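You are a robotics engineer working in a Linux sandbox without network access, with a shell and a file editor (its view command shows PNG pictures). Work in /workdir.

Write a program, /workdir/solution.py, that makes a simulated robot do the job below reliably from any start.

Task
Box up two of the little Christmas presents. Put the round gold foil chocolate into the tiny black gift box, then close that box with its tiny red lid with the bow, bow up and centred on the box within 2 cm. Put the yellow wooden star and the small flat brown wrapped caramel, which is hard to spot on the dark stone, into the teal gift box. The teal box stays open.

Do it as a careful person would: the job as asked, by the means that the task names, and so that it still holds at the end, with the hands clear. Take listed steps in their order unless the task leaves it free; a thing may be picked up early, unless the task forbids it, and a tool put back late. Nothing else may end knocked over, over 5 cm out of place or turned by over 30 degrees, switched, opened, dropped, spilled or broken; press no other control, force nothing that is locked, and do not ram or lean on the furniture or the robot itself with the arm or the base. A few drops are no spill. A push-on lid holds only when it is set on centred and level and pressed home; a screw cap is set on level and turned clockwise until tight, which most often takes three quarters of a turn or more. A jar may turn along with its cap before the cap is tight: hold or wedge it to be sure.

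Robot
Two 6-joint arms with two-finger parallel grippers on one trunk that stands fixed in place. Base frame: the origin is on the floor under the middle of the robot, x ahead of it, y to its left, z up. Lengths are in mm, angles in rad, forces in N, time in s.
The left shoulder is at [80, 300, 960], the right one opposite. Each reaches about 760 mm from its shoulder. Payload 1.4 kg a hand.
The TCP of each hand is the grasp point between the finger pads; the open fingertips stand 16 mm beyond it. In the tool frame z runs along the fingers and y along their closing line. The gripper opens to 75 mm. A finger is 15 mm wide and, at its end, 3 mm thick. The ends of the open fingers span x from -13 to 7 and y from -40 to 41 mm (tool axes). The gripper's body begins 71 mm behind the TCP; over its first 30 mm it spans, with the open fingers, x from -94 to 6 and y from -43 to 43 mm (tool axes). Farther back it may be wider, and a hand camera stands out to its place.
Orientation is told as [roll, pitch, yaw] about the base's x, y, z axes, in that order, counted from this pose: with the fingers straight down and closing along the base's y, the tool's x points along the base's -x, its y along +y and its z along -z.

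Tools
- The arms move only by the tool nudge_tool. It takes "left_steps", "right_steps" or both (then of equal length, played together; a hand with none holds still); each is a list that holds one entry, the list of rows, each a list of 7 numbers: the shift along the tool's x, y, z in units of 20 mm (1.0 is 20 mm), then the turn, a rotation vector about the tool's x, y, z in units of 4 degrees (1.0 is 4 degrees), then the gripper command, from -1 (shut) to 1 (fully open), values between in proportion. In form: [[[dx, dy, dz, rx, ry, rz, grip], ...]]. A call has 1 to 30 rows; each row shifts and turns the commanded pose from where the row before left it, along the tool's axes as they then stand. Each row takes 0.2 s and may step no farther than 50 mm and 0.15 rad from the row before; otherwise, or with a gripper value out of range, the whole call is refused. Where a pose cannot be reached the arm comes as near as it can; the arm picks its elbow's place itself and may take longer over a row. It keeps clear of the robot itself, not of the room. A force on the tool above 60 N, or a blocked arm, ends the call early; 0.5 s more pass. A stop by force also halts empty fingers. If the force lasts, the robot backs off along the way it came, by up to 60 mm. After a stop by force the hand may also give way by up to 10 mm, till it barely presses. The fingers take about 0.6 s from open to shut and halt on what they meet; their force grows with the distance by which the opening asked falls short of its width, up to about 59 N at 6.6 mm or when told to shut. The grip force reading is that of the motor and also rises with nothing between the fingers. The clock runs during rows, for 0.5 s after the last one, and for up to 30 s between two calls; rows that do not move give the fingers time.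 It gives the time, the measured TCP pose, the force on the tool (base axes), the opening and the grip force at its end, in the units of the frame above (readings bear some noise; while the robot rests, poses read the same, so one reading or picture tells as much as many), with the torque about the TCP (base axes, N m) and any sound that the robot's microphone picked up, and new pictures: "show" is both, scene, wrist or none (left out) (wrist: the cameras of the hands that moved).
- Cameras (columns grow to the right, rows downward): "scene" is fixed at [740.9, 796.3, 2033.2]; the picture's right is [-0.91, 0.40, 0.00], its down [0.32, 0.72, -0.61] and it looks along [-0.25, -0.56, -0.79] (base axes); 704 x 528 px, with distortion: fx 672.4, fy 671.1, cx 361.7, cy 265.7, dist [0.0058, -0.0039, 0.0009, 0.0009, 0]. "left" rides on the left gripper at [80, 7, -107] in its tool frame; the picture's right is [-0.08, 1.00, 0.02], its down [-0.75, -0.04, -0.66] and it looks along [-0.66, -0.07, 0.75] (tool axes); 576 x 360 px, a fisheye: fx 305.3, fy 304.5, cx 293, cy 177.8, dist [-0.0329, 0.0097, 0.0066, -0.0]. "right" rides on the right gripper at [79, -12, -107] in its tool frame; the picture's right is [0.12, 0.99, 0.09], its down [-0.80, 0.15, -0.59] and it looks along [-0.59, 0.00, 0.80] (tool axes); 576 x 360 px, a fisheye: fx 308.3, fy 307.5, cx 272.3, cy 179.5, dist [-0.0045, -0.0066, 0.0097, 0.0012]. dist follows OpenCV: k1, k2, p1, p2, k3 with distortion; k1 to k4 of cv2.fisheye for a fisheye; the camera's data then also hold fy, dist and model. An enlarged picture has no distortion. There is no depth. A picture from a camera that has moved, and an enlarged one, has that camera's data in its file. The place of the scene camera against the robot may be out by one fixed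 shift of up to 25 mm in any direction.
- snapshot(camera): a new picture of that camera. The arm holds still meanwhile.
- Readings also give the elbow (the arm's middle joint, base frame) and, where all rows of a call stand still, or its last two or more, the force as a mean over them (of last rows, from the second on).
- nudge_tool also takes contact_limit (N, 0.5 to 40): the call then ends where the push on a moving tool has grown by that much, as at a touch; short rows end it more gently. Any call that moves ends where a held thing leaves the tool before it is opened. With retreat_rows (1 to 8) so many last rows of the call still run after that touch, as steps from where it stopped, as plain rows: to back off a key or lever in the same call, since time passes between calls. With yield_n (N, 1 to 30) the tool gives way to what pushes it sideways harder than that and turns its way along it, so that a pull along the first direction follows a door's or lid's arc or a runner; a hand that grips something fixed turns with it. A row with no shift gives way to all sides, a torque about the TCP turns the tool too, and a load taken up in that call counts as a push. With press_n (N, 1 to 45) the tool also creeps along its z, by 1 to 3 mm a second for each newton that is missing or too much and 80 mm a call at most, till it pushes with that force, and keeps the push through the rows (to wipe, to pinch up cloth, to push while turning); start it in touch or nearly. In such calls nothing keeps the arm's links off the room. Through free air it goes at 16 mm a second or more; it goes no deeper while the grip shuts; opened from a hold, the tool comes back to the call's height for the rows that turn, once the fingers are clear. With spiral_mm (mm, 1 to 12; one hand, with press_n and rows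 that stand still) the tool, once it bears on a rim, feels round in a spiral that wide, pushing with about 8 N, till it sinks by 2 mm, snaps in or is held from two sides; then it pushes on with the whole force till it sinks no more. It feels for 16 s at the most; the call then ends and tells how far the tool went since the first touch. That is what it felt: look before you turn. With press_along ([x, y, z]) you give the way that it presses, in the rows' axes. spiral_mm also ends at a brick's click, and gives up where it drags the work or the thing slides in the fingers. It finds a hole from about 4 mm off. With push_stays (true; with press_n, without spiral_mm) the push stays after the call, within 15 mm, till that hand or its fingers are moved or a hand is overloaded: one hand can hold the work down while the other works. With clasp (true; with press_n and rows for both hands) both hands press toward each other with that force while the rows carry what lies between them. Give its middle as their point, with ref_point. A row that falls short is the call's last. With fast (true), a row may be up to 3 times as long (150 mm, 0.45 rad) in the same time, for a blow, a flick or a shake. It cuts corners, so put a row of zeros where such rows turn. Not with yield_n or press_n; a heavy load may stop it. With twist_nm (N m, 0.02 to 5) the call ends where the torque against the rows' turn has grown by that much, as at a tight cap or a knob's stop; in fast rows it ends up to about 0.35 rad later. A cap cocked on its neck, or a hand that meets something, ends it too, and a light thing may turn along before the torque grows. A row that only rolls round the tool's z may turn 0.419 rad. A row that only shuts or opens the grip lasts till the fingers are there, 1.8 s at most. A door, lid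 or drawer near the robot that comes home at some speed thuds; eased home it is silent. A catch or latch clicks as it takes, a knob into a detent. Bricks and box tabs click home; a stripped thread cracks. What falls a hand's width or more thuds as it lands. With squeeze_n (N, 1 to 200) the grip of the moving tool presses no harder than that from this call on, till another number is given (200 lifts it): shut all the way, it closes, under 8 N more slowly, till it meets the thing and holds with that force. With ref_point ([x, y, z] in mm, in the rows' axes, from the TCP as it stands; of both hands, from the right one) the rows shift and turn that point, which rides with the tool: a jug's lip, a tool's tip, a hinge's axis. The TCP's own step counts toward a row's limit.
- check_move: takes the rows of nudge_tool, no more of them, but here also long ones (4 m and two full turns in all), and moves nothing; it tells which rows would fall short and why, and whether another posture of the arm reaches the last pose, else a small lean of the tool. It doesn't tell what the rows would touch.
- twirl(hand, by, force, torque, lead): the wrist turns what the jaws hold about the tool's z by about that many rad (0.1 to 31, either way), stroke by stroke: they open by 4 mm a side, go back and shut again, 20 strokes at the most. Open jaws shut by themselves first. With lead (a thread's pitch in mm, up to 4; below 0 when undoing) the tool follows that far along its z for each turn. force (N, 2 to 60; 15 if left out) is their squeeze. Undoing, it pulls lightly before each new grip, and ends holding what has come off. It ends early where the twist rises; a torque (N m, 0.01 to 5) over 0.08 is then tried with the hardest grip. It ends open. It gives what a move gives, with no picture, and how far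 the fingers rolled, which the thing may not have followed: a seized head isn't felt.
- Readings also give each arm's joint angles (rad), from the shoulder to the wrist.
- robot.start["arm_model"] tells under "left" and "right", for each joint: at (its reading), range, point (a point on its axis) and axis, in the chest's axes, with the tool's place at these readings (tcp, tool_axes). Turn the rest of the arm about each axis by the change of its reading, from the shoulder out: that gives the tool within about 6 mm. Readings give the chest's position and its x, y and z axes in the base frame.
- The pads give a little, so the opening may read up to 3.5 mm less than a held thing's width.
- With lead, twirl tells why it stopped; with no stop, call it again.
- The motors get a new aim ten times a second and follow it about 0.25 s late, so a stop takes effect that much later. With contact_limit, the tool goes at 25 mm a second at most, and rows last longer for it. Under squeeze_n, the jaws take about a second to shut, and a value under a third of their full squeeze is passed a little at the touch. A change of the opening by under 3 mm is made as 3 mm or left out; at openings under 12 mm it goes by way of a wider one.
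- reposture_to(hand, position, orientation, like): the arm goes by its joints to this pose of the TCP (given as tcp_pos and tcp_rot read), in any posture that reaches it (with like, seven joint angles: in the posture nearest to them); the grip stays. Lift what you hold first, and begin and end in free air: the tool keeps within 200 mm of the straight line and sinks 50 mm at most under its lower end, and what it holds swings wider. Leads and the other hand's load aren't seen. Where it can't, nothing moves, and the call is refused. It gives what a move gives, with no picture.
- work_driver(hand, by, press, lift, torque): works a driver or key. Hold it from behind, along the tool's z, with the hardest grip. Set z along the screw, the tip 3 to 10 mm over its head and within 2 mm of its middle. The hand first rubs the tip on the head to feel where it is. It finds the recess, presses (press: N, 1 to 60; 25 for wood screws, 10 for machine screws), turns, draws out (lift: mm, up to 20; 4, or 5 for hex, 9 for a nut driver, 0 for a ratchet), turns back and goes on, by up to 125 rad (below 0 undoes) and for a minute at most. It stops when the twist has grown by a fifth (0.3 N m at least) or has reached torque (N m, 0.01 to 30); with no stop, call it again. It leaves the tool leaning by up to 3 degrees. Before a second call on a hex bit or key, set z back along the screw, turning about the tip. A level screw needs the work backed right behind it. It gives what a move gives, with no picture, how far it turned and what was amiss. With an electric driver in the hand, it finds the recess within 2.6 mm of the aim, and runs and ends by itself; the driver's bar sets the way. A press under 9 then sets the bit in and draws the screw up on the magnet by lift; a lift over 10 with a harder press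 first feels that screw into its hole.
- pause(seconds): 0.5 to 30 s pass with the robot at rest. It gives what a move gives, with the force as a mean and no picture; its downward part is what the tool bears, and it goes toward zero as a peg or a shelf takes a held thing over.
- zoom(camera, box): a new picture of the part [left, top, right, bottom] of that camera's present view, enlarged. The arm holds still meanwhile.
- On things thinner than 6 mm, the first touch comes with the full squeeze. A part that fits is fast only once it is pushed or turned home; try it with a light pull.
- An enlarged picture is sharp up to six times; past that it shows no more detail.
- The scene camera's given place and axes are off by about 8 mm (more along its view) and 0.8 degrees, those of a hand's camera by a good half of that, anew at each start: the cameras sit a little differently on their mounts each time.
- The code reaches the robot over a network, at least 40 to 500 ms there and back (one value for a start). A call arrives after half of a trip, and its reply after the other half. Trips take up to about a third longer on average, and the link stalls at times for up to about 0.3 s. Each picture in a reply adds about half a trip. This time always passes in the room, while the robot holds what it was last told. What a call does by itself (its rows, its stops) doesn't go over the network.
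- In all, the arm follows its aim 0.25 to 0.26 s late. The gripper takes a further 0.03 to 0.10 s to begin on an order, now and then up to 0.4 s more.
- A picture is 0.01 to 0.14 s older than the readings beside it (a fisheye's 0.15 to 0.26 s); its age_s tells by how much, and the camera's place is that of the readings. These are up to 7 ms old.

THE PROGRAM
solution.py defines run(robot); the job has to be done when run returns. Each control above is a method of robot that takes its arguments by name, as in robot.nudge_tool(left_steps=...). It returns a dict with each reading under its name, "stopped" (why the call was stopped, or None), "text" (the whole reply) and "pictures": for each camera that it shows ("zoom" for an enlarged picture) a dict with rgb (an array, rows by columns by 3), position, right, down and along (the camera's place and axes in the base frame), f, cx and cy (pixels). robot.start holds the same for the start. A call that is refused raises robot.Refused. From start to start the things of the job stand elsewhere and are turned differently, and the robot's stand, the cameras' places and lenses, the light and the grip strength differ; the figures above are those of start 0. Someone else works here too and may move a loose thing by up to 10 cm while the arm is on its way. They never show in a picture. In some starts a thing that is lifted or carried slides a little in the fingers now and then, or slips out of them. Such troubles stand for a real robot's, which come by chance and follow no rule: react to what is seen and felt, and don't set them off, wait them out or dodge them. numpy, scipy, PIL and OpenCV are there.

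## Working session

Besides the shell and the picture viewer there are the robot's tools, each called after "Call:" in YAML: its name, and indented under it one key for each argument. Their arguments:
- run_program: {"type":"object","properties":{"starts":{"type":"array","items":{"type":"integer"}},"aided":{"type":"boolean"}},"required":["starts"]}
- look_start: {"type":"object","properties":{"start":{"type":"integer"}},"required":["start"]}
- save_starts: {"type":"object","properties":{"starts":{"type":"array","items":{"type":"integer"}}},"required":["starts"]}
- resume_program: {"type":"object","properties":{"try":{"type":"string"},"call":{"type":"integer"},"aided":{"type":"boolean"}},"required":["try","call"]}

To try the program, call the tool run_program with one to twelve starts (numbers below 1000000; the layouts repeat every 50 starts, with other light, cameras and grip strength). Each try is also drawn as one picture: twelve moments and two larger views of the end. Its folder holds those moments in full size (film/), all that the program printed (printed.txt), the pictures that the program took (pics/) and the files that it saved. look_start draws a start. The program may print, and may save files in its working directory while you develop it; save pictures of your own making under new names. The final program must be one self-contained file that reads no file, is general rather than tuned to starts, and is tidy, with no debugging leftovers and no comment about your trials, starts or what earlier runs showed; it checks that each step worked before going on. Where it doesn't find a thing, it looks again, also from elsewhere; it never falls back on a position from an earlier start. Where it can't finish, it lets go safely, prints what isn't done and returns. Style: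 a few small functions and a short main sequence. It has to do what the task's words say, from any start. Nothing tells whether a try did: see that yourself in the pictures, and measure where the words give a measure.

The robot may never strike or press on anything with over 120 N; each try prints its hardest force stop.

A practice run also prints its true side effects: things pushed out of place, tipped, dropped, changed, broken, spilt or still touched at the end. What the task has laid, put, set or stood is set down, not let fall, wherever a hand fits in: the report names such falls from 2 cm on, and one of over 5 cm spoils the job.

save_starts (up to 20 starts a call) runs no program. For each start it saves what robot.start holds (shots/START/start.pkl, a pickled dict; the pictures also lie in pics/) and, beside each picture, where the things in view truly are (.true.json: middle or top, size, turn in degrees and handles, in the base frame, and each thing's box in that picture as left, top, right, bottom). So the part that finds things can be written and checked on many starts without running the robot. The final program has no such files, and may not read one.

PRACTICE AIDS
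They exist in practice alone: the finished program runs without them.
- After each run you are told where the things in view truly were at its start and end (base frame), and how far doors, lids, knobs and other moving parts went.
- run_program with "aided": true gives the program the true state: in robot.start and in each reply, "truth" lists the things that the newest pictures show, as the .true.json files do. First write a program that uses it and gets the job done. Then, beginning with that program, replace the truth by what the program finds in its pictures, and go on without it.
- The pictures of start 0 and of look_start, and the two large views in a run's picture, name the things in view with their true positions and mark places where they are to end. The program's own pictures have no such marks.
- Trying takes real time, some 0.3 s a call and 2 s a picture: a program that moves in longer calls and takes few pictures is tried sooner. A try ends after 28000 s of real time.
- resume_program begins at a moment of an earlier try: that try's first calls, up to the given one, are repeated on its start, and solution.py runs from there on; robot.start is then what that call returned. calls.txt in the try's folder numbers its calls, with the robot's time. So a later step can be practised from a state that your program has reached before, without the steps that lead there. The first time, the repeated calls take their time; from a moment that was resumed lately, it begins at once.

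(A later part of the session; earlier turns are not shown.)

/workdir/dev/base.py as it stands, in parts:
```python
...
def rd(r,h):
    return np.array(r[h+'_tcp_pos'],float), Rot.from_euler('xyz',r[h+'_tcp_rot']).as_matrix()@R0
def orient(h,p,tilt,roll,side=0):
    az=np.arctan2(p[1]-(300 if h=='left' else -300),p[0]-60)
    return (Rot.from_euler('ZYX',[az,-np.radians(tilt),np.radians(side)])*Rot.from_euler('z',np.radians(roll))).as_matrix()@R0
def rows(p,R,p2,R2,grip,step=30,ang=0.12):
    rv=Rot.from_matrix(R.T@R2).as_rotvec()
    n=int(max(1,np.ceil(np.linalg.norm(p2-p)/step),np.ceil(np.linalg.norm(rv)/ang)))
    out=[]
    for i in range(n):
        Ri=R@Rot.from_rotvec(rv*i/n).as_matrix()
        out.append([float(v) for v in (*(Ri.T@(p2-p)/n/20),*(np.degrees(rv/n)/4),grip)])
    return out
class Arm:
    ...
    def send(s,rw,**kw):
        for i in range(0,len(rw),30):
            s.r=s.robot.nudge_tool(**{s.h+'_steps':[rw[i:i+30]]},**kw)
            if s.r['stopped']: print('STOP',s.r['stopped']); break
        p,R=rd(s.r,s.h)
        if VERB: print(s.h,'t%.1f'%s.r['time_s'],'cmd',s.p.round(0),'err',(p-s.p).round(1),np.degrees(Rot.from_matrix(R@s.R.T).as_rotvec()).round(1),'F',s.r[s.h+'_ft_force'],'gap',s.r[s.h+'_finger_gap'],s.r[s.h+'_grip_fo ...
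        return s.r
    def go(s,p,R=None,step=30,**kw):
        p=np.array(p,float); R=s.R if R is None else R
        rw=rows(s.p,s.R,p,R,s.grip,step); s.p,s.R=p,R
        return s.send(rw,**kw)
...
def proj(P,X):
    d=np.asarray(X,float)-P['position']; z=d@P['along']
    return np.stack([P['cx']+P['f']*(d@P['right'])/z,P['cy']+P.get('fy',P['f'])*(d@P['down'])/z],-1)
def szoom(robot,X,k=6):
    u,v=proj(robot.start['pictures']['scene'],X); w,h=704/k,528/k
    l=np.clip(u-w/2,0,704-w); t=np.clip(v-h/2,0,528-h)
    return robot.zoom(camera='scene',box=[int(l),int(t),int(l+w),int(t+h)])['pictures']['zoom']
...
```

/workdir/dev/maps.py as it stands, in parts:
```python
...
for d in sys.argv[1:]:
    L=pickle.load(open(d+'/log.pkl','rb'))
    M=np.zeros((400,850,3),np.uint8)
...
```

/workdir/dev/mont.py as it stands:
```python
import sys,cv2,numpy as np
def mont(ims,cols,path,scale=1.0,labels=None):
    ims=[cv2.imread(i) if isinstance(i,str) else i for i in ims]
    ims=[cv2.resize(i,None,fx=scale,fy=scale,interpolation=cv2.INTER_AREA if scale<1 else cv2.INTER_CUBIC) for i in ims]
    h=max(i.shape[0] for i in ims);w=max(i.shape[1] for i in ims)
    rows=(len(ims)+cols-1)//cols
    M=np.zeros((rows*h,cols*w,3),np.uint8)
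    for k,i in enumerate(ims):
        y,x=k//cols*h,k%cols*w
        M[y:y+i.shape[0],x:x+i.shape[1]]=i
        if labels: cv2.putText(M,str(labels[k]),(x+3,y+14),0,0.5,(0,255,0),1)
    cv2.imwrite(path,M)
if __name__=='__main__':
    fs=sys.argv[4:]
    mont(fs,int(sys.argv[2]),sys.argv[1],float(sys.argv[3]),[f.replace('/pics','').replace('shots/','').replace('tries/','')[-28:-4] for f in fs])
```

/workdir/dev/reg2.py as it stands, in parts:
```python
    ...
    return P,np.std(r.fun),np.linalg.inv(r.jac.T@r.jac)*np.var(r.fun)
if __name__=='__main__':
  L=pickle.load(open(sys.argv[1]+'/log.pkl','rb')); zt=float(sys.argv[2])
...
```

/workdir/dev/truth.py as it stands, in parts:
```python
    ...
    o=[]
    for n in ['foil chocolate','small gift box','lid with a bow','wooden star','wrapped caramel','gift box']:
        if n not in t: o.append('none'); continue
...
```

View /workdir/view/a.png

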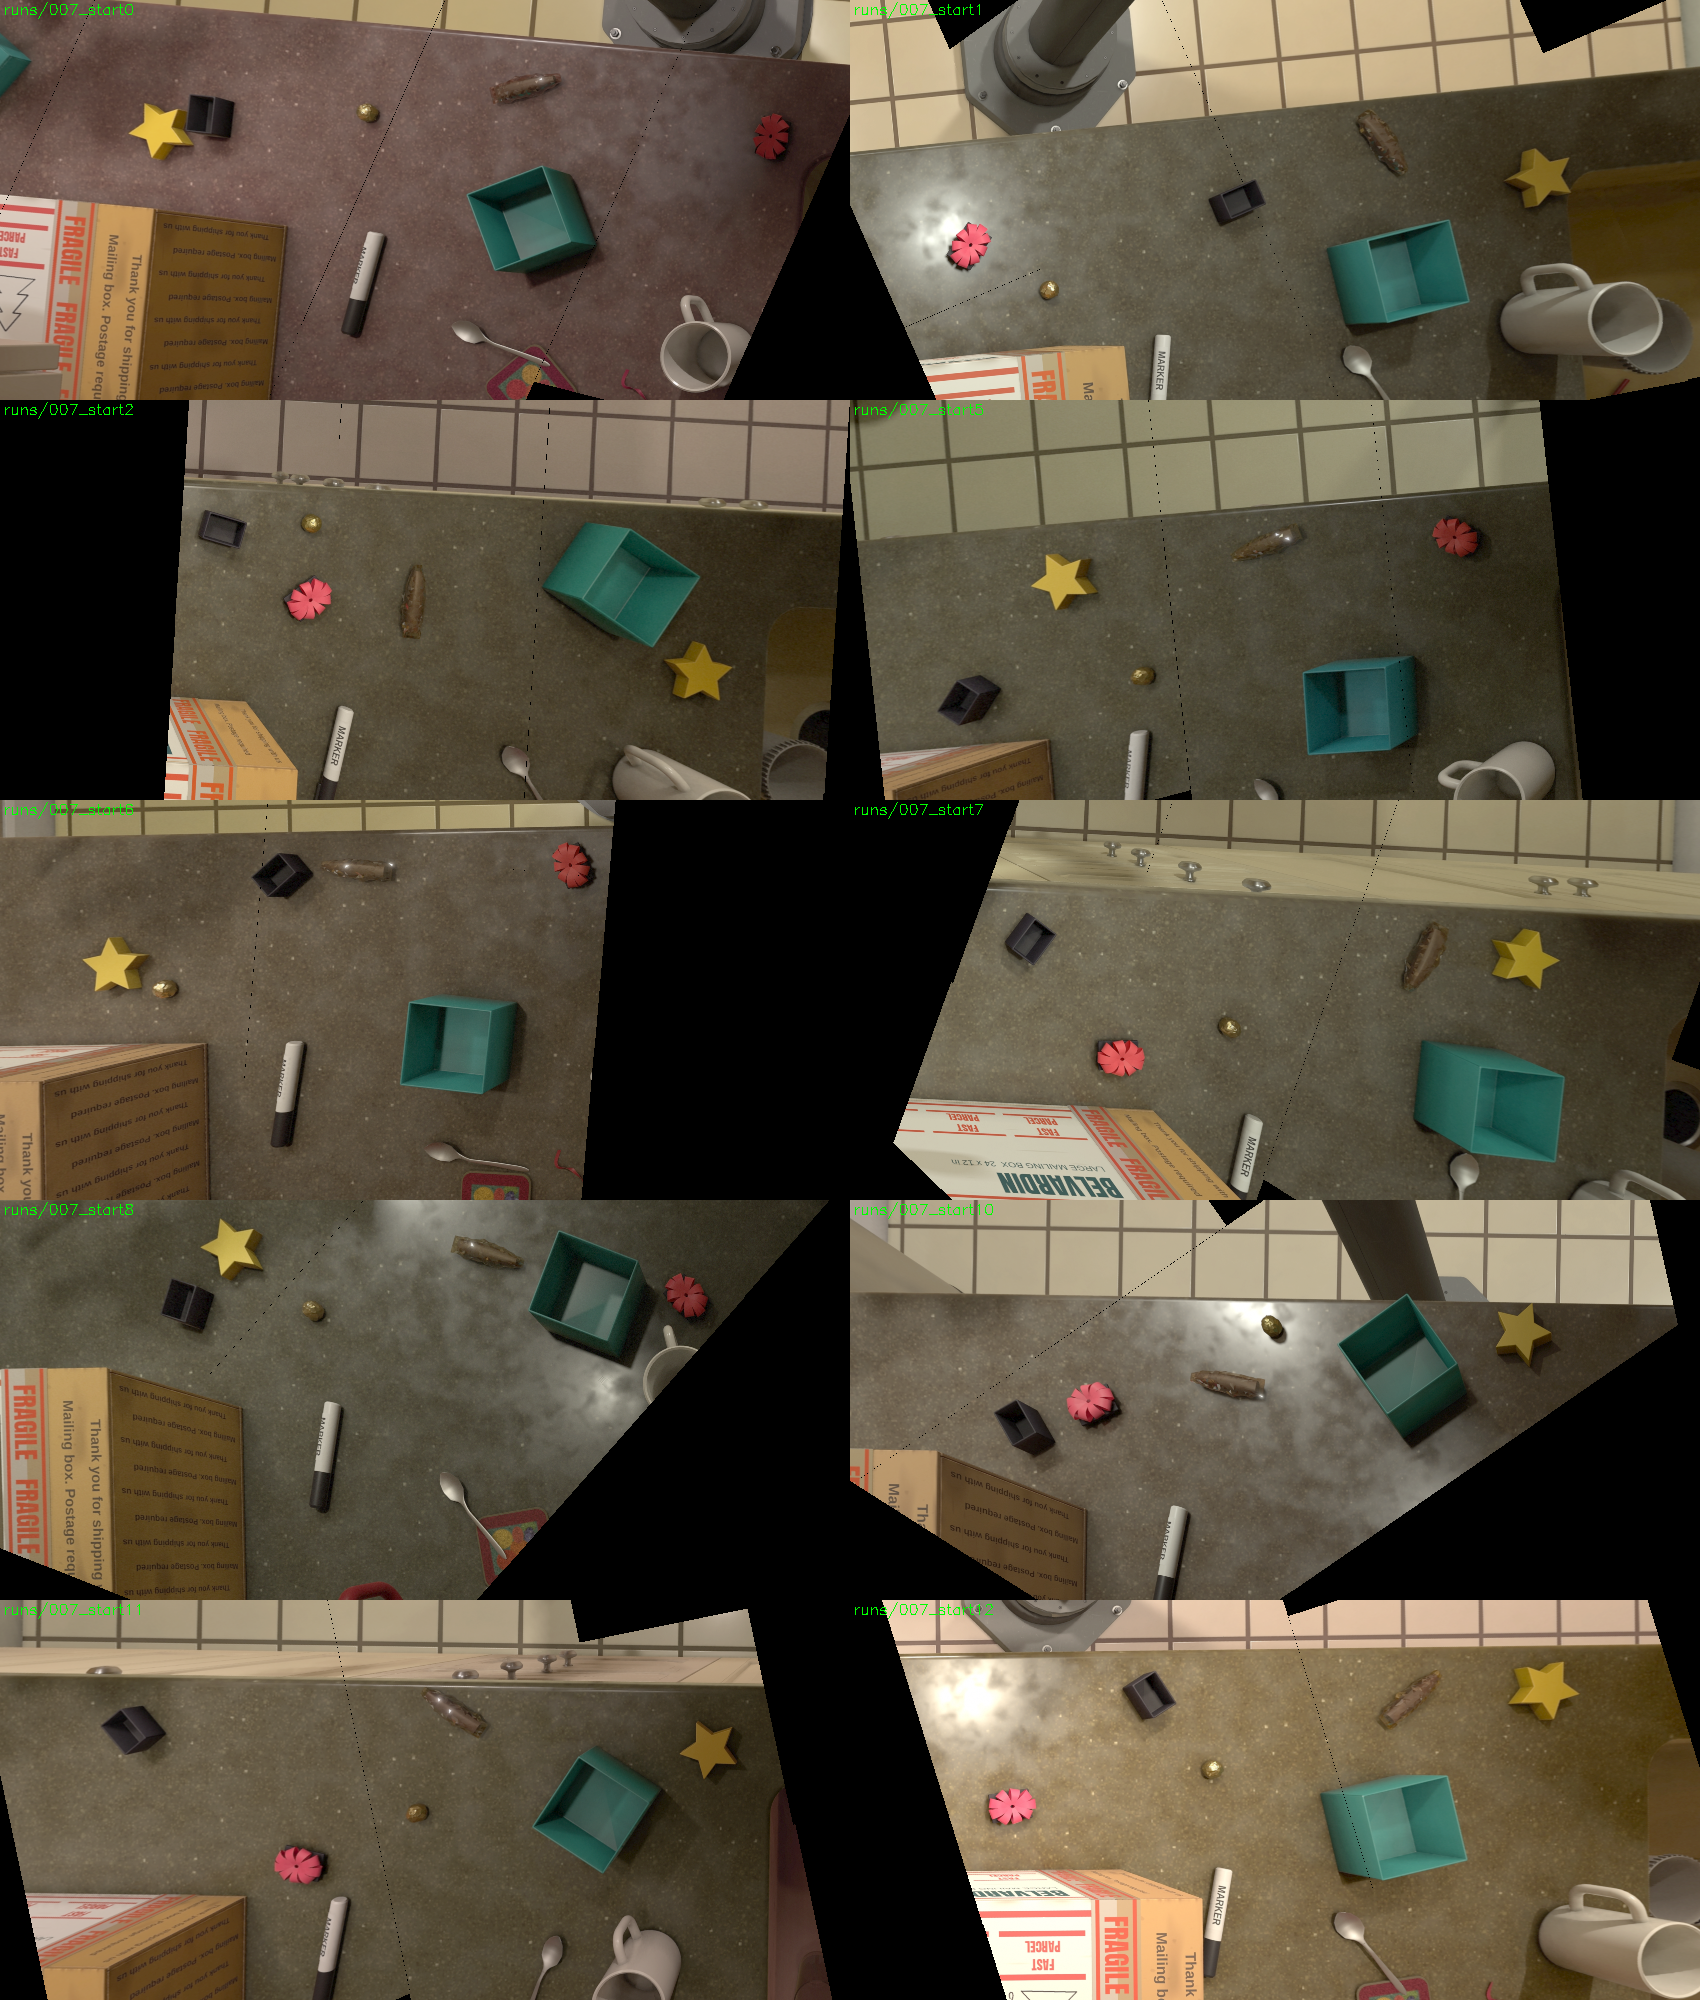

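```bash
cd /workdir; mkdir -p dev/parts; cat > dev/parts/p1_geom.py <<'E'
# ---------------------------------------------------------------- geometry

def pose(position=(0, 0, 0), axes=np.eye(3)):
    """A 4 x 4 pose, or a stack of them."""
    position, axes = np.asarray(position, float), np.asarray(axes)
    out = np.zeros(np.broadcast_shapes(position.shape[:-1], axes.shape[:-2]) + (4, 4))
    out[..., :3, :3], out[..., :3, 3], out[..., 3, 3] = axes, position, 1
    return out


def turn(axis, angle):
    """The pose turned by an angle, or by each of many, about "x", "y" or "z"."""
    angle = np.asarray(angle, float)
    axes = Rotation.from_euler(axis, angle.reshape(-1, 1)).as_matrix()
    return pose(axes=axes.reshape(angle.shape + (3, 3)))


def upright(x, y, yaw, z=0.0):
    return pose(np.stack(np.broadcast_arrays(x, y, z), -1)) @ turn("z", yaw)


def raised(place, height):
    return pose((0, 0, height)) @ place


def heading(place):
    return np.arctan2(place[..., 1, 0], place[..., 0, 0])


def carry(place, points):
    """Points given in a pose's frame, or in each of many, as seen from outside."""
    return np.asarray(points, float) @ np.swapaxes(place[..., :3, :3], -1, -2) + place[..., None, :3, 3]


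def shifted(place, step):
    """The pose moved by a shift and a rotation vector, both in outer axes."""
    return pose(place[:3, 3] + step[:3], Rotation.from_rotvec(step[3:]).as_matrix() @ place[:3, :3])


def step_between(start, end):
    twist = Rotation.from_matrix(end[:3, :3] @ start[:3, :3].T).as_rotvec()
    return np.r_[end[:3, 3] - start[:3, 3], twist]


def grid(*values):
    return np.stack(np.meshgrid(*values, indexing="ij"), -1).reshape(-1, len(values))


def tool_pose(joints):
    """Forward kinematics, from the point of the first axis at shoulder height."""
    swing, shoulder, elbow, pitch, side, roll = joints
    return (turn("z", swing) @ pose((SHOULDER_OUT, 0, 0)) @ turn("y", shoulder) @ pose((0, 0, UPPER_ARM))
            @ turn("y", elbow) @ pose((0, 0, FOREARM)) @ turn("y", pitch) @ pose((0, 0, WRIST))
            @ turn("x", -side) @ turn("z", roll) @ pose(WRIST_TO_TCP))


def joint_angles(tool):
    """Inverse of tool_pose for one or many poses; out of reach, the elbow is 0."""
    wrist = tool[..., :3, 3] - tool[..., :3, :3] @ WRIST_TO_TCP
    swing = np.arctan2(wrist[..., 1], wrist[..., 0])
    axes = (turn("z", -swing) @ tool)[..., :3, :3]
    slope = np.pi - np.arctan2(axes[..., 0, 2], -axes[..., 2, 2])
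    out = np.hypot(wrist[..., 0], wrist[..., 1]) - SHOULDER_OUT - WRIST * np.sin(slope)
    up = wrist[..., 2] - WRIST * np.cos(slope)
    elbow = np.arccos(np.clip((out**2 + up**2 - UPPER_ARM**2 - FOREARM**2) / (2 * UPPER_ARM * FOREARM), -1, 1))
    shoulder = np.arctan2(out, up) - np.arctan2(FOREARM * np.sin(elbow), UPPER_ARM + FOREARM * np.cos(elbow))
    side = np.arcsin(np.clip(axes[..., 1, 2], -1, 1))
    roll = np.arctan2(axes[..., 1, 0], axes[..., 1, 1])
    return np.stack([swing, shoulder, elbow, slope - shoulder - elbow, side, roll], -1)


E
cat > dev/cal1.py <<'E'
import sys,pickle,time,glob; sys.path.insert(0,'dev')
import numpy as np,cv2
from dataclasses import dataclass,replace
from numpy.linalg import inv,norm
from scipy.spatial.transform import Rotation
from scipy.optimize import least_squares
np.set_printoptions(suppress=True,precision=1,linewidth=170)
SHOULDER_OUT,UPPER_ARM,FOREARM,WRIST=20,264,252.2,74
WRIST_TO_TCP=np.array([44,0,166.3])
exec(open('dev/parts/p1_geom.py').read())
def read(r,h): return pose(r[h+'_tcp_pos'],Rotation.from_euler('xyz',r[h+'_tcp_rot']).as_matrix()@np.diag([-1.,1,-1]))
@dataclass
class View:
    rgb: np.ndarray
    lens: np.ndarray
    place: np.ndarray
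    def project(s,pts):
        d=(np.asarray(pts)-s.place[:3,3])@s.place[:3,:3]@s.lens.T
        return d[...,:2]/np.maximum(d[...,2:],1)
    def ground(s,uv,z=0):
        ray=np.c_[uv,np.ones(len(uv))]@inv(s.lens).T@s.place[:3,:3].T
        return s.place[:3,3]+ray*((z-s.place[2,3])/ray[:,2:])
    def plan(s,corner,size,res,image=None):
        H=s.lens@inv(s.place)[:3]@np.array([[res,0,corner[0]],[0,res,corner[1]],[0,0,0],[0,0,1]])
        im=s.rgb if image is None else image
        o=cv2.warpPerspective(im,H,size,flags=cv2.INTER_LINEAR|cv2.WARP_INVERSE_MAP,borderMode=cv2.BORDER_REPLICATE)
        ok=cv2.warpPerspective(s.rgb.any(2).astype(np.uint8),H,size,flags=cv2.INTER_NEAREST|cv2.WARP_INVERSE_MAP)
        ok&=(H[2,0]*np.arange(size[0])+H[2,1]*np.arange(size[1])[:,None]+H[2,2]>0)
        return o,ok
def view(P): return View(P['rgb'],np.array([[P['f'],0,P['cx']],[0,P['f'],P['cy']],[0,0,1]]),pose(P['position'],Rotation.from_matrix(np.c_[P['right'],P['down'],P['along']]).as_matrix()))
def stitch(L):
    v=view(L['start']['pictures']['scene']); K=np.diag([4,4,1])@v.lens; big=np.zeros((528*4,704*4,3),np.uint8)
    for P in L['mosaic']:
        t=view(P); A=(K@inv(t.lens))@np.array([[1,0,-2],[0,1,-2],[0,0,1]])
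        cv2.warpAffine(np.maximum(np.pad(t.rgb,((2,2),(2,2),(0,0)),'edge'),1),A[:2],big.shape[1::-1],big,cv2.INTER_LINEAR,cv2.BORDER_TRANSPARENT)
    return View(big,K,raised(v.place,-910))
RES=0.7; CORNER=np.array([300.,-630]); SIZE=(860,1800)
def grain(rgb,ok):
    g=np.log(rgb.astype(np.float32).mean(2)+6)
    b=cv2.GaussianBlur(g,(0,0),1.0)-cv2.GaussianBlur(g,(0,0),3.5)
    b/=np.sqrt(cv2.GaussianBlur(b*b,(0,0),5))+0.004
    return b*cv2.erode(ok,np.ones((7,7)))
def match(v,G,search,half=24):
    c=v.place[:2,3]+v.place[:2,2]*130
    o=((c-CORNER)/RES).astype(int)-216
    im,ok=v.plan(CORNER+o*RES,(432,432),RES,cv2.GaussianBlur(v.rgb,(0,0),0.7)); g=grain(im,ok); out=[]
    S=cv2.warpAffine(G,np.array([[1.,0,search-o[0]],[0,1,search-o[1]]]),(432+2*search,)*2)
    for i,j in grid(*[np.arange(0,432-half,half)]*2):
        if ok[j:j+2*half,i:i+2*half].mean()<0.8: continue
        m=cv2.matchTemplate(S[j:j+2*half+2*search,i:i+2*half+2*search],g[j:j+2*half,i:i+2*half],cv2.TM_CCORR)/(2*half)**2
        _,p,_,(x,y)=cv2.minMaxLoc(m)
        if 0<x<2*search and 0<y<2*search and p>0.12:
            dy=0.5*(m[y-1,x]-m[y+1,x])/(m[y-1,x]+m[y+1,x]-2*p); dx=0.5*(m[y,x-1]-m[y,x+1])/(m[y,x-1]+m[y,x+1]-2*p)
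            a=CORNER+(o+(i+half,j+half))*RES
            out.append([*(a+(np.array([x+dx,y+dy])-search)*RES),0,*a,0])
    return np.array(out).reshape(-1,6)
def register(v,G):
    s=''
    for search,tol in ((80,3),(14,1.2),(5,0.8)):
        m=match(v,G,search)
        if len(m)<8: return None
        H,inl=(cv2.estimateAffine2D(m[:,3:5].copy(),m[:,:2].copy(),ransacReprojThreshold=tol,maxIters=20000) if search>20 else cv2.findHomography(m[:,3:5],m[:,:2],cv2.RANSAC,tol))
        n=len(m); m=m[inl.ravel()>0]; s+=' %d/%d'%(len(m),n)
        if len(m)<8: return None
        uv=v.project(m[:,3:]); X=m[:,:3]
        r=least_squares(lambda d:np.r_[(replace(v,place=shifted(v.place,d)).project(X)-uv).ravel(),d[:3]/30,d[3:]/0.1],np.zeros(6),loss='soft_l1',x_scale=[1,1,1,.01,.01,.01])
        v=replace(v,place=shifted(v.place,r.x))
    return v,X,uv,s
def calib(L,verbose=False,intr=False):
    S=stitch(L); W=[(h,read(r,h),view(z)) for h,r,s,z in L['w']]
    V=[replace(v,place=raised(v.place,-910)) for _,_,v in W]
    for it in range(2):
        G=grain(*S.plan(CORNER,SIZE,RES))
        R=[register(v,G) for v in V]
        if verbose and it==0: print([r and r[3] for r in R])
        W=[w for w,r in zip(W,R) if r]; R=[r for r in R if r]
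        suv=[S.project(r[1]) for r in R]; piv=pose((550,0,0))
        tilt=lambda a:replace(S,place=piv@turn('x',a[0])@turn('y',a[1])@inv(piv)@S.place)
        def f(x):
            s=tilt(x[:2]); return np.concatenate([(replace(r[0],place=shifted(r[0].place,d)).ground(r[2])-s.ground(u))[:,:2].ravel() for r,u,d in zip(R,suv,x[2:].reshape(-1,6))])
        o=least_squares(f,np.zeros(2+6*len(R)),loss='soft_l1',f_scale=0.15,x_scale='jac')
        S=tilt(o.x[:2]); V=[replace(r[0],place=shifted(r[0].place,d)) for r,d in zip(R,o.x[2:].reshape(-1,6))]
        if verbose: print(' tilt %.2f %.2f rms %.3f'%(*np.degrees(o.x[:2]),np.std(o.fun)),end='')
    return S,[(h,T,v.place@inv(v0.place)@T,v) for (h,T,v0),v in zip(W,V)]
if __name__=='__main__':
  for d in sys.argv[1:]:
    L=pickle.load(open(d+'/log.pkl','rb')); print(d)
    S,W=calib(L,True); print()
    pickle.dump((S.place,[(h,a,b,v.place) for h,a,b,v in W]),open(d+'/cal.pkl','wb'))
    for h,sg in (('right',-1),('left',1)):
        B=pose((60,300*sg,960)); Q=[(joint_angles(inv(B)@a),b) for hh,a,b,v in W if hh==h]
        def f(x): return np.r_[np.concatenate([step_between(pose(x[6:9]+(0,0,-910))@B@tool_pose(q+x[:6])@pose(x[9:12]),b)/[1,1,1,.004,.004,.004] for q,b in Q]),x[:6]/0.03,x[6:9]/25,x[9:12]/3]
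        o=least_squares(f,np.zeros(12),x_scale='jac'); print(' ',h,np.degrees(o.x[:6]),o.x[6:],np.abs(o.fun[:-12].reshape(-1,6)).max(0)*[1,1,1,.23,.23,.23])
E
time python3 dev/cal1.py runs/006_start3 runs/007_start*
```

```text
runs/006_start3
[' 130/189 165/181 162/171', ' 97/168 144/161 145/158', ' 120/180 164/179 160/162', ' 127/164 153/160 153/158', ' 110/180 159/169 156/160', ' 109/185 144/163 146/149', ' 96/144 132/144 132/134', ' 60/149 135/145 134/136', ' 100/173 148/156 149/155', ' 106/173 145/151 144/149', ' 34/67 34/40 37/40', ' 60/82 65/65 64/65', ' 25/52 30/30 30/30', ' 53/77 53/58 53/53', ' 54/111 60/82 60/76', ' 72/78 78/84 78/82']
 tilt -0.30 -0.95 rms 0.118 tilt -0.01 -0.01 rms 0.112
  right [-0.5  1.5  1.   0.2  0.6 -3.7] [-16.3 -10.7  21.4   3.6   4.   -5.1] [2.6 1.8 1.8 0.5 0.5 0.3]
  left [-0.2  2.1 -0.6  0.3  0.2  1.1] [-22.2   6.4  20.2   6.5  -2.9  -0.6] [1.7 1.3 2.4 1.  0.7 0.3]
runs/007_start0
[' 116/180 146/163 147/151', ' 129/175 144/153 146/150', ' 138/152 145/146 144/145', ' 139/170 146/159 146/152', ' 130/161 133/147 137/141', ' 121/136 124/128 124/129']
 tilt -0.60 0.42 rms 0.107 tilt 0.00 0.00 rms 0.098
  right [-0.9  0.5 -1.5 -1.9 -0.5  0.7] [-21.9  17.3  -0.1   2.3  -2.3  -1. ] [0.5 0.4 1.4 0.4 0.3 0.1]
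  left [-0.5  0.4 -0.6 -0.9 -0.1 -2. ] [-7.3 16.  -0.3  0.9  0.4 -0.8] [0.4 0.1 0.7 0.3 0.2 0.1]
runs/007_start1
[' 51/143 57/82 62/75', ' 94/166 103/116 104/108', ' 87/160 93/127 94/106', ' 108/180 118/144 116/126', ' 98/170 110/137 107/125', ' 70/148 82/108 86/97']
 tilt 0.19 -0.14 rms 0.160 tilt -0.02 -0.01 rms 0.148
  right [-1.   1.5 -0.7 -1.4  0.9 -0.6] [-24.7   7.5  -2.    0.7  -1.8  -0.2] [0.5 0.3 1.1 0.7 0.6 0.1]
  left [ 0.5  1.3 -0.4 -0.6 -0.9  4. ] [-23.   14.8   3.3   2.8   2.6  -0.4] [0.1 0.7 1.3 0.4 0.2 0.1]
runs/007_start10
[' 117/167 126/134 126/130', ' 111/160 137/152 138/141', ' 53/149 75/109 80/86', ' 26/167 81/95 78/95', ' 32/169 70/108 76/84', ' 14/151 61/91 64/78']
 tilt -0.02 -0.09 rms 0.161 tilt -0.01 -0.00 rms 0.163
  right [ 0.3  2.4 -1.1 -1.6 -1.  -2.8] [-11.  -13.3  13.4  -0.8  -1.9   0.5] [0.3 0.5 0.6 0.2 0.1 0.1]
  left [ 0.8  2.  -2.7 -3.9 -1.6 -1.3] [-30.7  -0.2   9.3  -0.5   1.9  -0.7] [0.5 0.8 1.8 0.4 0.2 0.1]
runs/007_start11
[' 119/167 135/148 136/140', ' 131/162 151/153 152/154', ' 110/142 118/132 116/122', ' 25/136 85/105 86/104', ' 26/146 123/139 120/133', ' 10/123 35/90 81/93']
 tilt 0.29 0.03 rms 0.143 tilt -0.02 -0.00 rms 0.129
  right [-0.3  1.8 -1.9 -2.8 -1.   1. ] [-22.6  -9.3   4.8  -1.9   1.7   0.4] [0.6 0.6 0.4 0.5 0.3 0.1]
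  left [ 0.2  2.3  1.   0.9 -1.9 -6.4] [ 2.4  5.6  7.8  1.1 -0.5 -0.9] [0.5 0.1 0.8 0.3 0.3 0.2]
runs/007_start12
[' 72/145 107/111 108/110', ' 135/166 160/166 160/166', ' 89/147 150/156 148/153', ' 103/188 135/144 137/143', ' 122/182 148/163 150/159', ' 115/171 148/160 146/153']
 tilt -0.20 -0.07 rms 0.110 tilt -0.00 -0.01 rms 0.113
  right [-1.   2.9  0.4  0.2 -1.4  0.6] [10.9 14.2 11.4 -2.8  2.4  1.1] [0.4 0.5 1.1 0.3 0.1 0.1]
  left [ 0.1  3.2 -2.3 -3.6 -2.1 -1.2] [-8.3 38.4  7.5 -1.1  1.5  0.9] [0.2 0.7 0.7 0.3 0.3 0.1]
runs/007_start2
[' 27/60 27/33 28/31', ' 104/146 115/133 113/125', ' 111/138 118/134 120/126', ' 59/163 74/118 74/93', ' 51/148 58/104 58/75', ' 89/129 96/110 97/98']
 tilt 0.21 0.42 rms 0.129 tilt -0.09 0.05 rms 0.149
  right [ 0.1  1.3  0.1 -0.  -1.5  2.5] [-6.2  3.2  8.1 -0.2  1.8  0.3] [0.5 0.4 0.9 0.3 0.2 0.1]
  left [ 0.6  2.2 -2.1 -2.9 -1.7 -0.7] [-23.   19.9   1.9   2.4   2.9  -0.2] [0.3 0.8 1.6 0.5 0.4 0.1]
runs/007_start4
[' 171/187 174/188 175/183', ' 161/182 170/180 170/171', ' 148/160 153/158 152/153', ' 73/143 85/104 89/99', ' 94/151 126/142 128/131', ' 106/136 118/122 119/120']
 tilt 0.60 -0.87 rms 0.120 tilt 0.01 -0.00 rms 0.113
  right [-0.7  2.4 -0.3 -0.5  0.7 -1. ] [-39.2 -28.8  12.5   1.6  -0.9   0.2] [0.3 0.7 0.8 0.4 0.3 0.1]
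  left [ 0.8  3.   0.2 -0.   0.  -3.9] [-27.6 -12.1  20.6  -1.3  -1.6   0.3] [0.3 0.4 0.7 0.3 0.1 0.1]
runs/007_start5
[' 68/157 73/93 78/84', ' 96/161 106/130 109/111', ' 93/139 96/122 99/102', ' 56/93 64/70 63/68', ' 112/155 126/145 127/141', ' 81/126 89/111 90/99']
 tilt 0.06 -0.09 rms 0.157 tilt 0.02 -0.00 rms 0.150
  right [-0.5  1.5 -0.7 -1.3  0.7 -0.5] [ -6.8 -14.4   2.9  -1.   -0.2   0.5] [0.1 0.4 0.2 0.3 0.2 0.2]
  left [ 1.   1.4 -0.  -0.3 -1.8  0.4] [-1.4 -6.5  6.5 -1.5  1.2 -0.7] [0.1 0.9 0.9 0.4 0.2 0.1]
runs/007_start6
[' 143/174 153/157 151/154', ' 157/169 155/159 155/159', ' 133/156 146/150 146/147', None, ' 89/137 104/116 105/106', ' 121/150 156/158 156/158']
 tilt -0.67 -0.01 rms 0.101 tilt -0.01 0.01 rms 0.099
  right [-0.   0.  -0.7 -0.8  0.8 -1.7] [-1.5  4.4  7.1 -1.2 -1.6 -1.1] [0.2 0.9 0.8 0.4 0.2 0.1]
  left [ 0.8 -0.2  2.   2.8 -1.4  1.5] [16.1  3.6 13.1 -0.1  1.8 -1.9] [0.1 0.9 1.2 0.3 0.2 0.1]
runs/007_start7
[' 75/113 71/86 74/84', ' 127/146 137/144 132/143', ' 98/122 100/111 103/109', ' 49/159 85/126 91/107', ' 70/157 127/146 127/137', ' 94/149 129/141 128/135']
 tilt 0.36 0.54 rms 0.150 tilt 0.03 0.01 rms 0.124
  right [ 0.1  0.1 -0.1  0.1 -0.7  2.3] [-9.1  3.7  3.6  4.2 -1.1 -2.9] [0.9 0.6 2.3 0.8 0.4 0.1]
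  left [ 0.7  2.5 -0.  -0.5 -0.2 -1.3] [ 0.5 10.3  2.3 -2.4 -2.4  1.1] [0.6 0.5 0.7 0.2 0.1 0.1]
runs/007_start8
[' 128/157 136/144 135/136', ' 138/153 140/142 138/142', ' 127/135 132/135 133/133', ' 37/115 55/72 45/59', ' 34/156 37/75 38/49', ' 134/135 134/134 135/135']
 tilt -1.11 -0.61 rms 0.130 tilt -0.01 -0.01 rms 0.139
  right [-0.9  2.4 -0.6 -1.   0.4  0.5] [-34.9   8.3  15.3  -1.3   1.5   0.2] [0.7 0.6 0.3 0.5 0.2 0.2]
  left [-0.4  2.5 -0.7 -1.1  0.7  1.7] [-32.3  15.3  16.7   0.   -0.2   0.9] [0.2 0.7 0.7 0.3 0.3 0.1]
runs/007_start9
[' 27/131 90/111 85/100', ' 59/162 87/120 90/102', ' 19/146 46/102 53/62', ' 100/161 105/125 105/117', ' 69/155 82/106 87/95', ' 42/134 55/105 60/87']
 tilt 0.75 -0.11 rms 0.181 tilt 0.07 0.01 rms 0.182
  right [-1.2  2.1  0.9  0.9 -0.8  0.5] [-29.3 -19.1  12.6   0.4  -1.   -0.8] [0.3 0.2 0.8 0.4 0.1 0.1]
  left [-0.3  1.7 -0.7 -1.  -1.9  3.6] [-38.   -7.9  10.4   1.1  -1.3   0.6] [1.2 0.7 0.9 0.4 0.2 0.1]
real	0m51.721s
user	0m59.001s
sys	0m1.056s
```

```bash
cd /workdir; cat > dev/feat1.py <<'E'
import sys; sys.path.insert(0,'dev')
from cal1 import *
from mont import mont
rowsI=[]
for d in sorted(glob.glob('runs/00[67]_start*')):
    L=pickle.load(open(d+'/log.pkl','rb')); P,W=pickle.load(open(d+'/cal.pkl','rb'))
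    S=replace(stitch(L),place=P); off=np.mean([(b-a)[:2,3] for h,a,b,_ in W],0)
    T={t['name']:t for t in L['start']['truth']}
    col=[]
    for n in ['wrapped caramel','foil chocolate','small gift box']:
        c=np.array(T[n]['centre'][:2])+off
        im,ok=S.plan(c-140,(400,400),0.7,cv2.GaussianBlur(S.rgb,(0,0),0.7))
        lg=np.log(cv2.GaussianBlur(im.astype(np.float32),(0,0),0.8)+4); bg=np.log(cv2.medianBlur(im,101).astype(np.float32)+4)
        dl=lg-bg; l=dl.mean(2); ch=dl-l[...,None]
        w=80 if n[0]=='w' else 50
        f=lambda a:a[200-w:200+w,200-72:200+72,::-1].clip(0,255).astype(np.uint8)
        col+=[f(110*np.exp(dl*1.0)),f(128+ch*500)]
        if n[0]=='w': col.append(f(255*(im/255.)**0.6))
    rowsI.append(np.vstack(col))
cv2.imwrite('view/a.png',np.hstack(rowsI))
E
python3 dev/feat1.py
```

```text
(no output)
```

View /workdir/view/a.png

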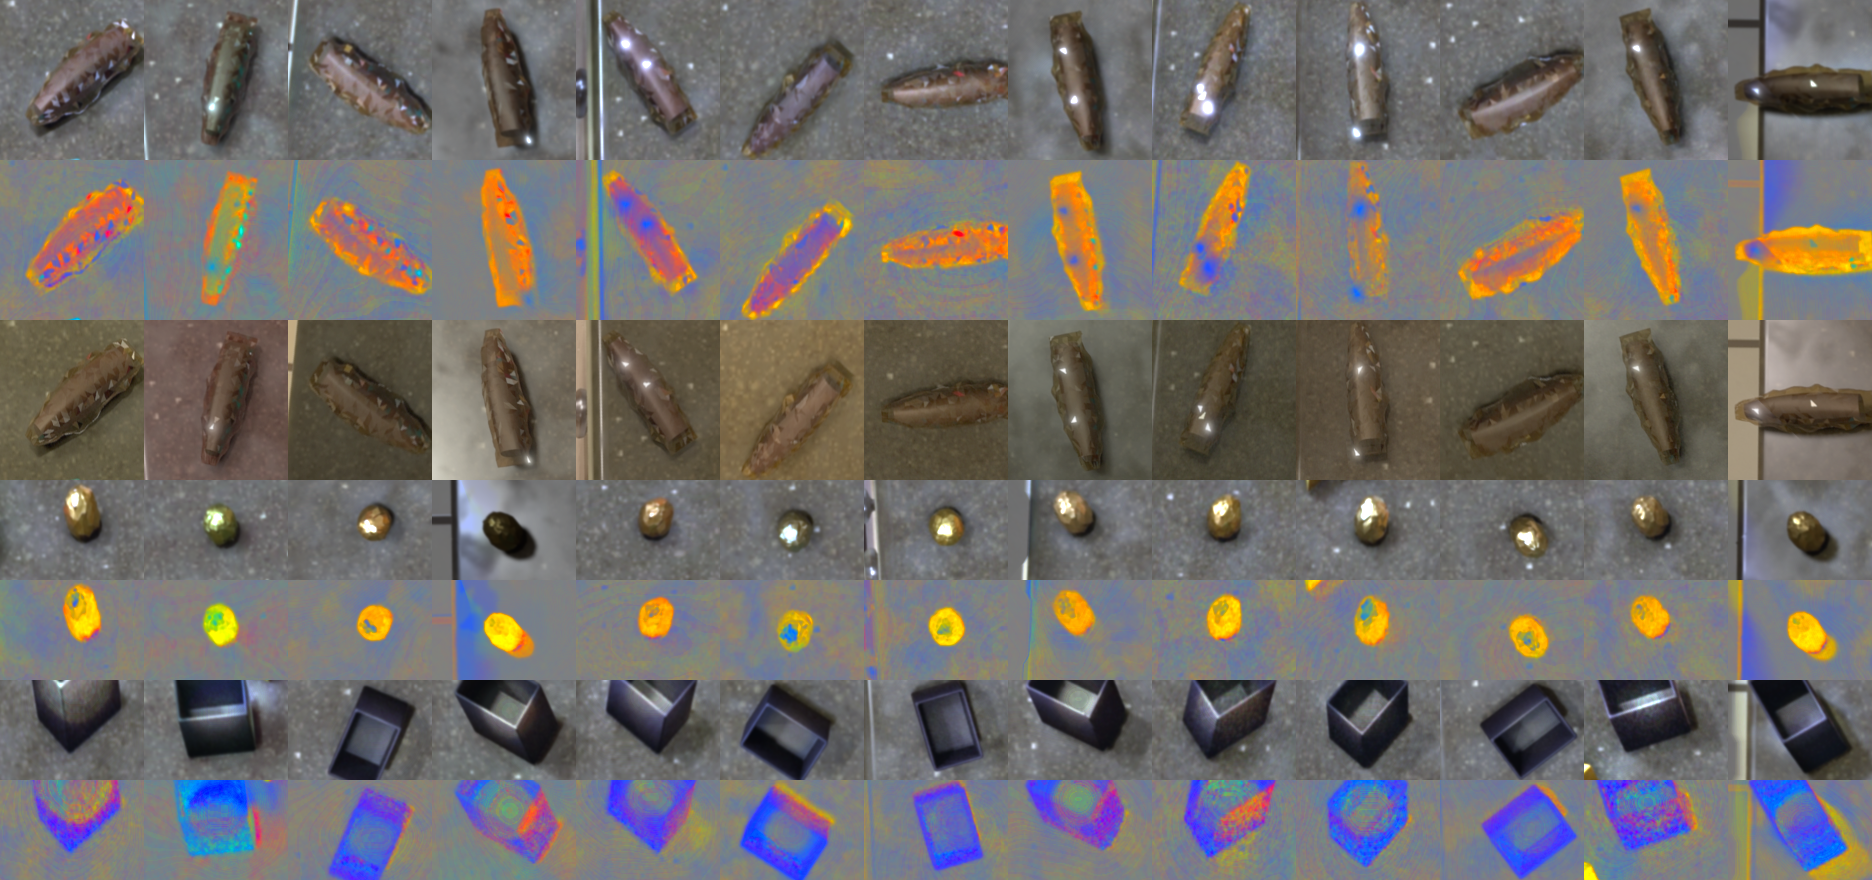

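```bash
cd /workdir
cp dev/base.py solution.py; cat >> solution.py <<'E'
VERB=False
def run(robot):
    a=Arm(robot,'right'); log=[]; rng=np.random.default_rng(0)
    a.go([300,a.p[1],1010])
    for k,(p,t,r) in enumerate([([430,-300,975],15,0),([640,-130,975],42,0),([500,-200,975],20,80)]):
        p=np.array(p,float); a.go(p,orient('right',p,t,r))
        for i in range(40):
            a.go(p+(a.p-p)*0.7+rng.normal(0,[1,3][i//20],3)); log.append((k,'rand',a.p,a.R,a.r))
        for i in range(12):
            q=p+rng.normal(0,1.5,3); up=q+[0,0,14]
            rw=rows(a.p,a.R,up,a.R,1)+[[0,0,0,0,0,0,1]]+rows(up,a.R,q,a.R,1,5); a.p=q; a.send(rw); log.append((k,'stroke',a.p,a.R,a.r))
        for i in range(6):
            a.go(a.p+[0,0,-2]); log.append((k,'down',a.p,a.R,a.r))
        a.r=robot.pause(seconds=5); log.append((k,'wait',a.p,a.R,a.r))
        a.r=robot.pause(seconds=20); log.append((k,'wait',a.p,a.R,a.r))
    pickle.dump(log,open('log.pkl','wb'))
E
```

```text
(no output)
```

Call:
run_program:
  starts: [9,10]
  aided: true

```text
start 9: the program ran to its end; ended at 319 s after 184 calls; force stops 0; side effects: none; picture: runs/009_start9/film.png
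truly, at the start (base frame, mm): foil chocolate middle [530.0, -28.0, 925.0], turned -8.0 degrees; small gift box middle [525.0, -146.0, 930.0], turned 61.0 degrees; lid with a bow middle [615.0, -416.0, 926.0], turned 40.0 degrees; wooden star middle [638.0, 358.0, 924.0], turned -129.0 degrees; gift box middle [606.0, 216.0, 947.0], turned 13.0 degrees; wrapped caramel middle [514.0, 62.0, 926.0], turned 105.0 degrees; front packing tape middle [758.0, -312.0, 1001.0], turned -89.0 degrees; mug middle [760.0, 285.0, 966.0], turned -129.0 degrees; box lid middle [590.0, -685.0, 937.0], turned -97.0 degrees; marker pen middle [811.0, -112.0, 925.0], turned -99.0 degrees
truly, at the end (base frame, mm): foil chocolate middle [530.0, -28.0, 925.0], turned -8.0 degrees; small gift box middle [501.0, -148.0, 930.0], turned 48.0 degrees; lid with a bow middle [615.0, -416.0, 926.0], turned 40.0 degrees; wooden star middle [638.0, 358.0, 924.0], turned -129.0 degrees; gift box middle [606.0, 216.0, 947.0], turned 13.0 degrees; wrapped caramel middle [514.0, 62.0, 926.0], turned 105.0 degrees; front packing tape middle [758.0, -312.0, 1001.0], turned -89.0 degrees; marker pen middle [811.0, -112.0, 925.0], turned -99.0 degrees; top kitchen chest drawer middle [762.0, -14.0, 784.0], slid to 0.0 (shut 0.0, open 585.0); marker cap middle [862.0, -121.0, 925.0], turned -99.0 degrees; mug middle [760.0, 285.0, 966.0], turned -129.0 degrees; brown parcel end middle [907.0, -281.0, 1001.0], turned -89.0 degrees; bottom packing tape middle [908.0, -308.0, 917.0], turned -89.0 degrees; top packing tape middle [908.0, -308.0, 1086.0], turned -89.0 degrees
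truly, parts that move: top kitchen chest drawer slides from 0 (shut) to 585 (open) mm: 0 at the start, 0 to 0 on the way, 0 at the end; second kitchen chest drawer slides from 0 (shut) to 585 (open) mm: 0 at the start, 0 to 0 on the way, 0 at the end

start 10: the program ran to its end; ended at 254 s after 184 calls; force stops 0; side effects: none; picture: runs/009_start10/film.png
truly, at the start (base frame, mm): foil chocolate middle [496.0, 6.0, 920.0], turned 29.0 degrees; small gift box middle [625.0, -299.0, 925.0], turned -151.0 degrees; lid with a bow middle [593.0, -217.0, 921.0], turned -66.0 degrees; wooden star middle [507.0, 322.0, 919.0], turned 68.0 degrees; gift box middle [566.0, 180.0, 942.0], turned -145.0 degrees; wrapped caramel middle [569.0, -49.0, 921.0], turned -173.0 degrees; mug middle [756.0, 273.0, 960.0], turned -107.0 degrees; front packing tape middle [720.0, -318.0, 996.0], turned -91.0 degrees
truly, at the end (base frame, mm): foil chocolate middle [496.0, 6.0, 920.0], turned 29.0 degrees; small gift box middle [625.0, -299.0, 925.0], turned -151.0 degrees; lid with a bow middle [593.0, -217.0, 921.0], turned -66.0 degrees; wooden star middle [507.0, 322.0, 919.0], turned 68.0 degrees; gift box middle [566.0, 180.0, 942.0], turned -145.0 degrees; wrapped caramel middle [569.0, -49.0, 921.0], turned -173.0 degrees; front packing tape middle [720.0, -318.0, 996.0], turned -91.0 degrees; marker pen middle [782.0, -122.0, 920.0], turned -101.0 degrees; marker cap middle [833.0, -133.0, 919.0], turned -101.0 degrees; top kitchen chest drawer middle [738.0, -21.0, 779.0], slid to 0.0 (shut 0.0, open 585.0); mug middle [756.0, 273.0, 960.0], turned -107.0 degrees; brown parcel end middle [870.0, -294.0, 996.0], turned -91.0 degrees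; bottom packing tape middle [870.0, -322.0, 911.0], turned -91.0 degrees; top packing tape middle [870.0, -322.0, 1081.0], turned -91.0 degrees; second kitchen chest drawer middle [738.0, -21.0, 635.0], slid to 0.0 (shut 0.0, open 585.0)
truly, parts that move: top kitchen chest drawer slides from 0 (shut) to 585 (open) mm: 0 at the start, 0 to 0 on the way, 0 at the end; second kitchen chest drawer slides from 0 (shut) to 585 (open) mm: 0 at the start, 0 to 0 on the way, 0 at the end
```

```bash
cd /workdir; cat > dev/fric.py <<'E'
import sys; sys.path.insert(0,'dev')
from cal1 import *
np.set_printoptions(precision=2)
B=inv(pose((60,-300,960)))
for d in ['runs/009_start9','runs/009_start10']:
    L=pickle.load(open(d+'/log.pkl','rb'))
    for k in range(3):
        for kind in ['rand','stroke','down','wait']:
            X=[l for l in L if l[:2]==(k,kind)]
            E=np.array([step_between(pose(p,R),read(r,'right'))[:3] for _,_,p,R,r in X])
            print(k,kind,E.mean(0),E.std(0),'' if kind!='rand' else (E[:20].std(0),np.diff(E[:20],axis=0).std(0)))
            if kind=='rand':
                C=np.degrees([joint_angles(B@pose(p,R)) for _,_,p,R,r in X]); Q=np.degrees([joint_angles(B@read(r,'right')) for _,_,p,R,r in X])
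                s=''
                for j in range(6):
                    f=lambda x:np.clip(Q[:-1,j],C[1:,j]+x[0]-x[1],C[1:,j]+x[0]+x[1])-Q[1:,j]
                    o=least_squares(f,[np.mean(Q-C,0)[j],0.2]); s+=' [b%.2f e%.2f r%.2f]'%(*o.x,o.fun.std())
                print(s)
                if k==0 and d[-1]=='9': print(np.c_[np.diff(C,axis=0),(Q-C)[1:]][8:30][:,[0,6,1,7,2,8,3,9]])
E
python3 dev/fric.py
```

```text
0 rand [-0.28 -0.5  -0.51] [1.39 1.   1.68] (array([1.31, 0.56, 1.32]), array([1.19, 0.58, 1.09]))
 [b-0.03 e0.18 r0.09] [b-0.03 e0.67 r0.07] [b0.20 e0.58 r0.18] [b-0.13 e0.42 r0.10] [b-0.41 e0.26 r0.05] [b-0.05 e0.24 r0.06]
[[-0.06  0.17 -0.29 -0.14  0.27  0.43  0.03 -0.19]
 [-0.01  0.16 -0.23  0.06  0.3   0.14 -0.07 -0.1 ]
 [ 0.06  0.1   0.2  -0.14 -0.37  0.56  0.17 -0.32]
 [-0.01  0.14 -0.13 -0.03 -0.01  0.53  0.14 -0.4 ]
 [-0.18  0.24  0.41 -0.44 -0.82  0.83  0.42 -0.64]
 [ 0.19  0.07  0.24 -0.68 -0.24  1.12 -0.   -0.68]
 [ 0.24 -0.06 -0.2  -0.48 -0.07  1.11  0.27 -0.76]
 [ 0.14 -0.07  0.34 -0.7  -0.31  0.87 -0.03 -0.63]
 [-0.1  -0.   -0.46 -0.24  0.63  0.19 -0.17 -0.42]
 [-0.01 -0.02 -0.34  0.07  0.51 -0.32 -0.17 -0.22]
 [-0.25  0.09  0.21 -0.18  0.02 -0.13 -0.23 -0.1 ]
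 [-0.54  0.29 -0.26  0.02 -0.79  0.69  1.05 -0.55]
 [ 0.32  0.11 -0.28  0.25  0.94 -0.12 -0.66  0.02]
 [ 0.68 -0.32  1.27 -0.82 -1.87  0.73  0.6  -0.38]
 [-0.1  -0.12 -1.73  0.74  2.08 -0.22 -0.35  0.09]
 [-0.39 -0.    1.04 -0.31 -2.26  0.74  1.22 -0.44]
 [-0.3   0.16 -0.9   0.59  1.15 -0.4  -0.25 -0.09]
 [ 1.04 -0.36  0.29  0.27  0.11 -0.32 -0.4   0.27]
 [-0.38 -0.15 -0.3   0.44  1.61 -0.11 -1.31  0.28]
 [ 0.21 -0.19 -0.6   0.65  0.49 -0.37  0.11  0.22]
 [-0.51  0.08  1.37 -0.67 -2.74  0.87  1.36 -0.49]
 [ 0.73 -0.34 -0.18 -0.49  1.01 -0.05 -0.83  0.13]]
0 stroke [ 0.2  -1.91  0.99] [0.59 0.67 1.9 ] 
0 down [ 0.33 -1.68  0.71] [0.39 0.18 0.5 ] 
0 wait [ 0.27 -1.68  1.03] [0. 0. 0.] 
1 rand [ 0.77 -1.57  0.7 ] [0.93 1.13 7.11] (array([0.79, 0.57, 4.12]), array([0.83, 0.62, 4.06]))
 [b-0.17 e0.14 r0.09] [b0.44 e0.86 r0.35] [b-0.54 e0.36 r0.87] [b0.34 e0.43 r0.41] [b-0.07 e0.27 r0.08] [b0.09 e0.25 r0.06]
1 stroke [ 0.27 -0.27 -9.61] [0.79 0.84 2.31] 
1 down [ 1.13  0.33 -7.67] [0.29 0.36 1.17] 
1 wait [ 1.58  0.8  -7.11] [0. 0. 0.] 
2 rand [ 2.21  0.01 -1.36] [1.3  1.09 3.06] (array([1.41, 0.69, 1.94]), array([1.07, 0.63, 0.9 ]))
 [b-0.17 e0.18 r0.10] [b0.68 e0.77 r0.07] [b-0.90 e0.47 r0.13] [b0.52 e0.36 r0.08] [b0.15 e0.18 r0.05] [b0.01 e0.32 r0.08]
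2 stroke [ 1.24 -1.24 -0.49] [0.39 0.96 2.3 ] 
2 down [ 0.97 -0.98 -1.87] [0.19 0.18 0.32] 
2 wait [ 1.2 -0.8 -1.5] [0. 0. 0.] 
0 rand [-0.68  0.06  0.1 ] [1.53 0.93 1.87] (array([1.56, 0.46, 0.53]), array([1.11, 0.52, 0.52]))
 [b-0.08 e0.17 r0.09] [b0.11 e0.59 r0.09] [b-0.07 e0.44 r0.16] [b0.20 e0.29 r0.10] [b0.08 e0.20 r0.04] [b-0.04 e0.31 r0.06]
0 stroke [ 0.7  -0.2   1.99] [0.54 0.91 1.86] 
0 down [ 1.37 -0.02  2.53] [0.42 0.24 0.48] 
0 wait [1.77 0.22 3.23] [0. 0. 0.] 
1 rand [ 1.01 -1.04 -0.06] [0.85 1.3  6.26] (array([0.57, 0.87, 4.39]), array([0.74, 0.74, 3.36]))
 [b-0.13 e0.16 r0.08] [b0.47 e1.08 r0.36] [b-0.22 e0.56 r0.75] [b0.01 e0.39 r0.40] [b0.10 e0.19 r0.07] [b0.10 e0.28 r0.05]
1 stroke [ 0.99 -1.01 -9.42] [0.66 0.73 1.76] 
1 down [ 0.37 -0.34 -9.79] [0.3  0.46 0.33] 
1 wait [ 0.28 -1.   -9.81] [0. 0. 0.] 
2 rand [ 1.1  -0.49 -3.7 ] [1.25 1.11 2.71] (array([1.02, 0.61, 2.12]), array([1.03, 0.61, 1.03]))
 [b-0.08 e0.22 r0.09] [b0.44 e0.73 r0.07] [b0.25 e0.65 r0.19] [b-0.58 e0.41 r0.15] [b0.04 e0.31 r0.07] [b0.14 e0.40 r0.06]
2 stroke [ 1.15 -1.56 -1.94] [0.54 0.89 2.3 ] 
2 down [ 0.85 -1.11 -3.07] [0.46 0.46 0.74] 
2 wait [ 1.2 -1.4 -2.9] [0. 0. 0.] 
```

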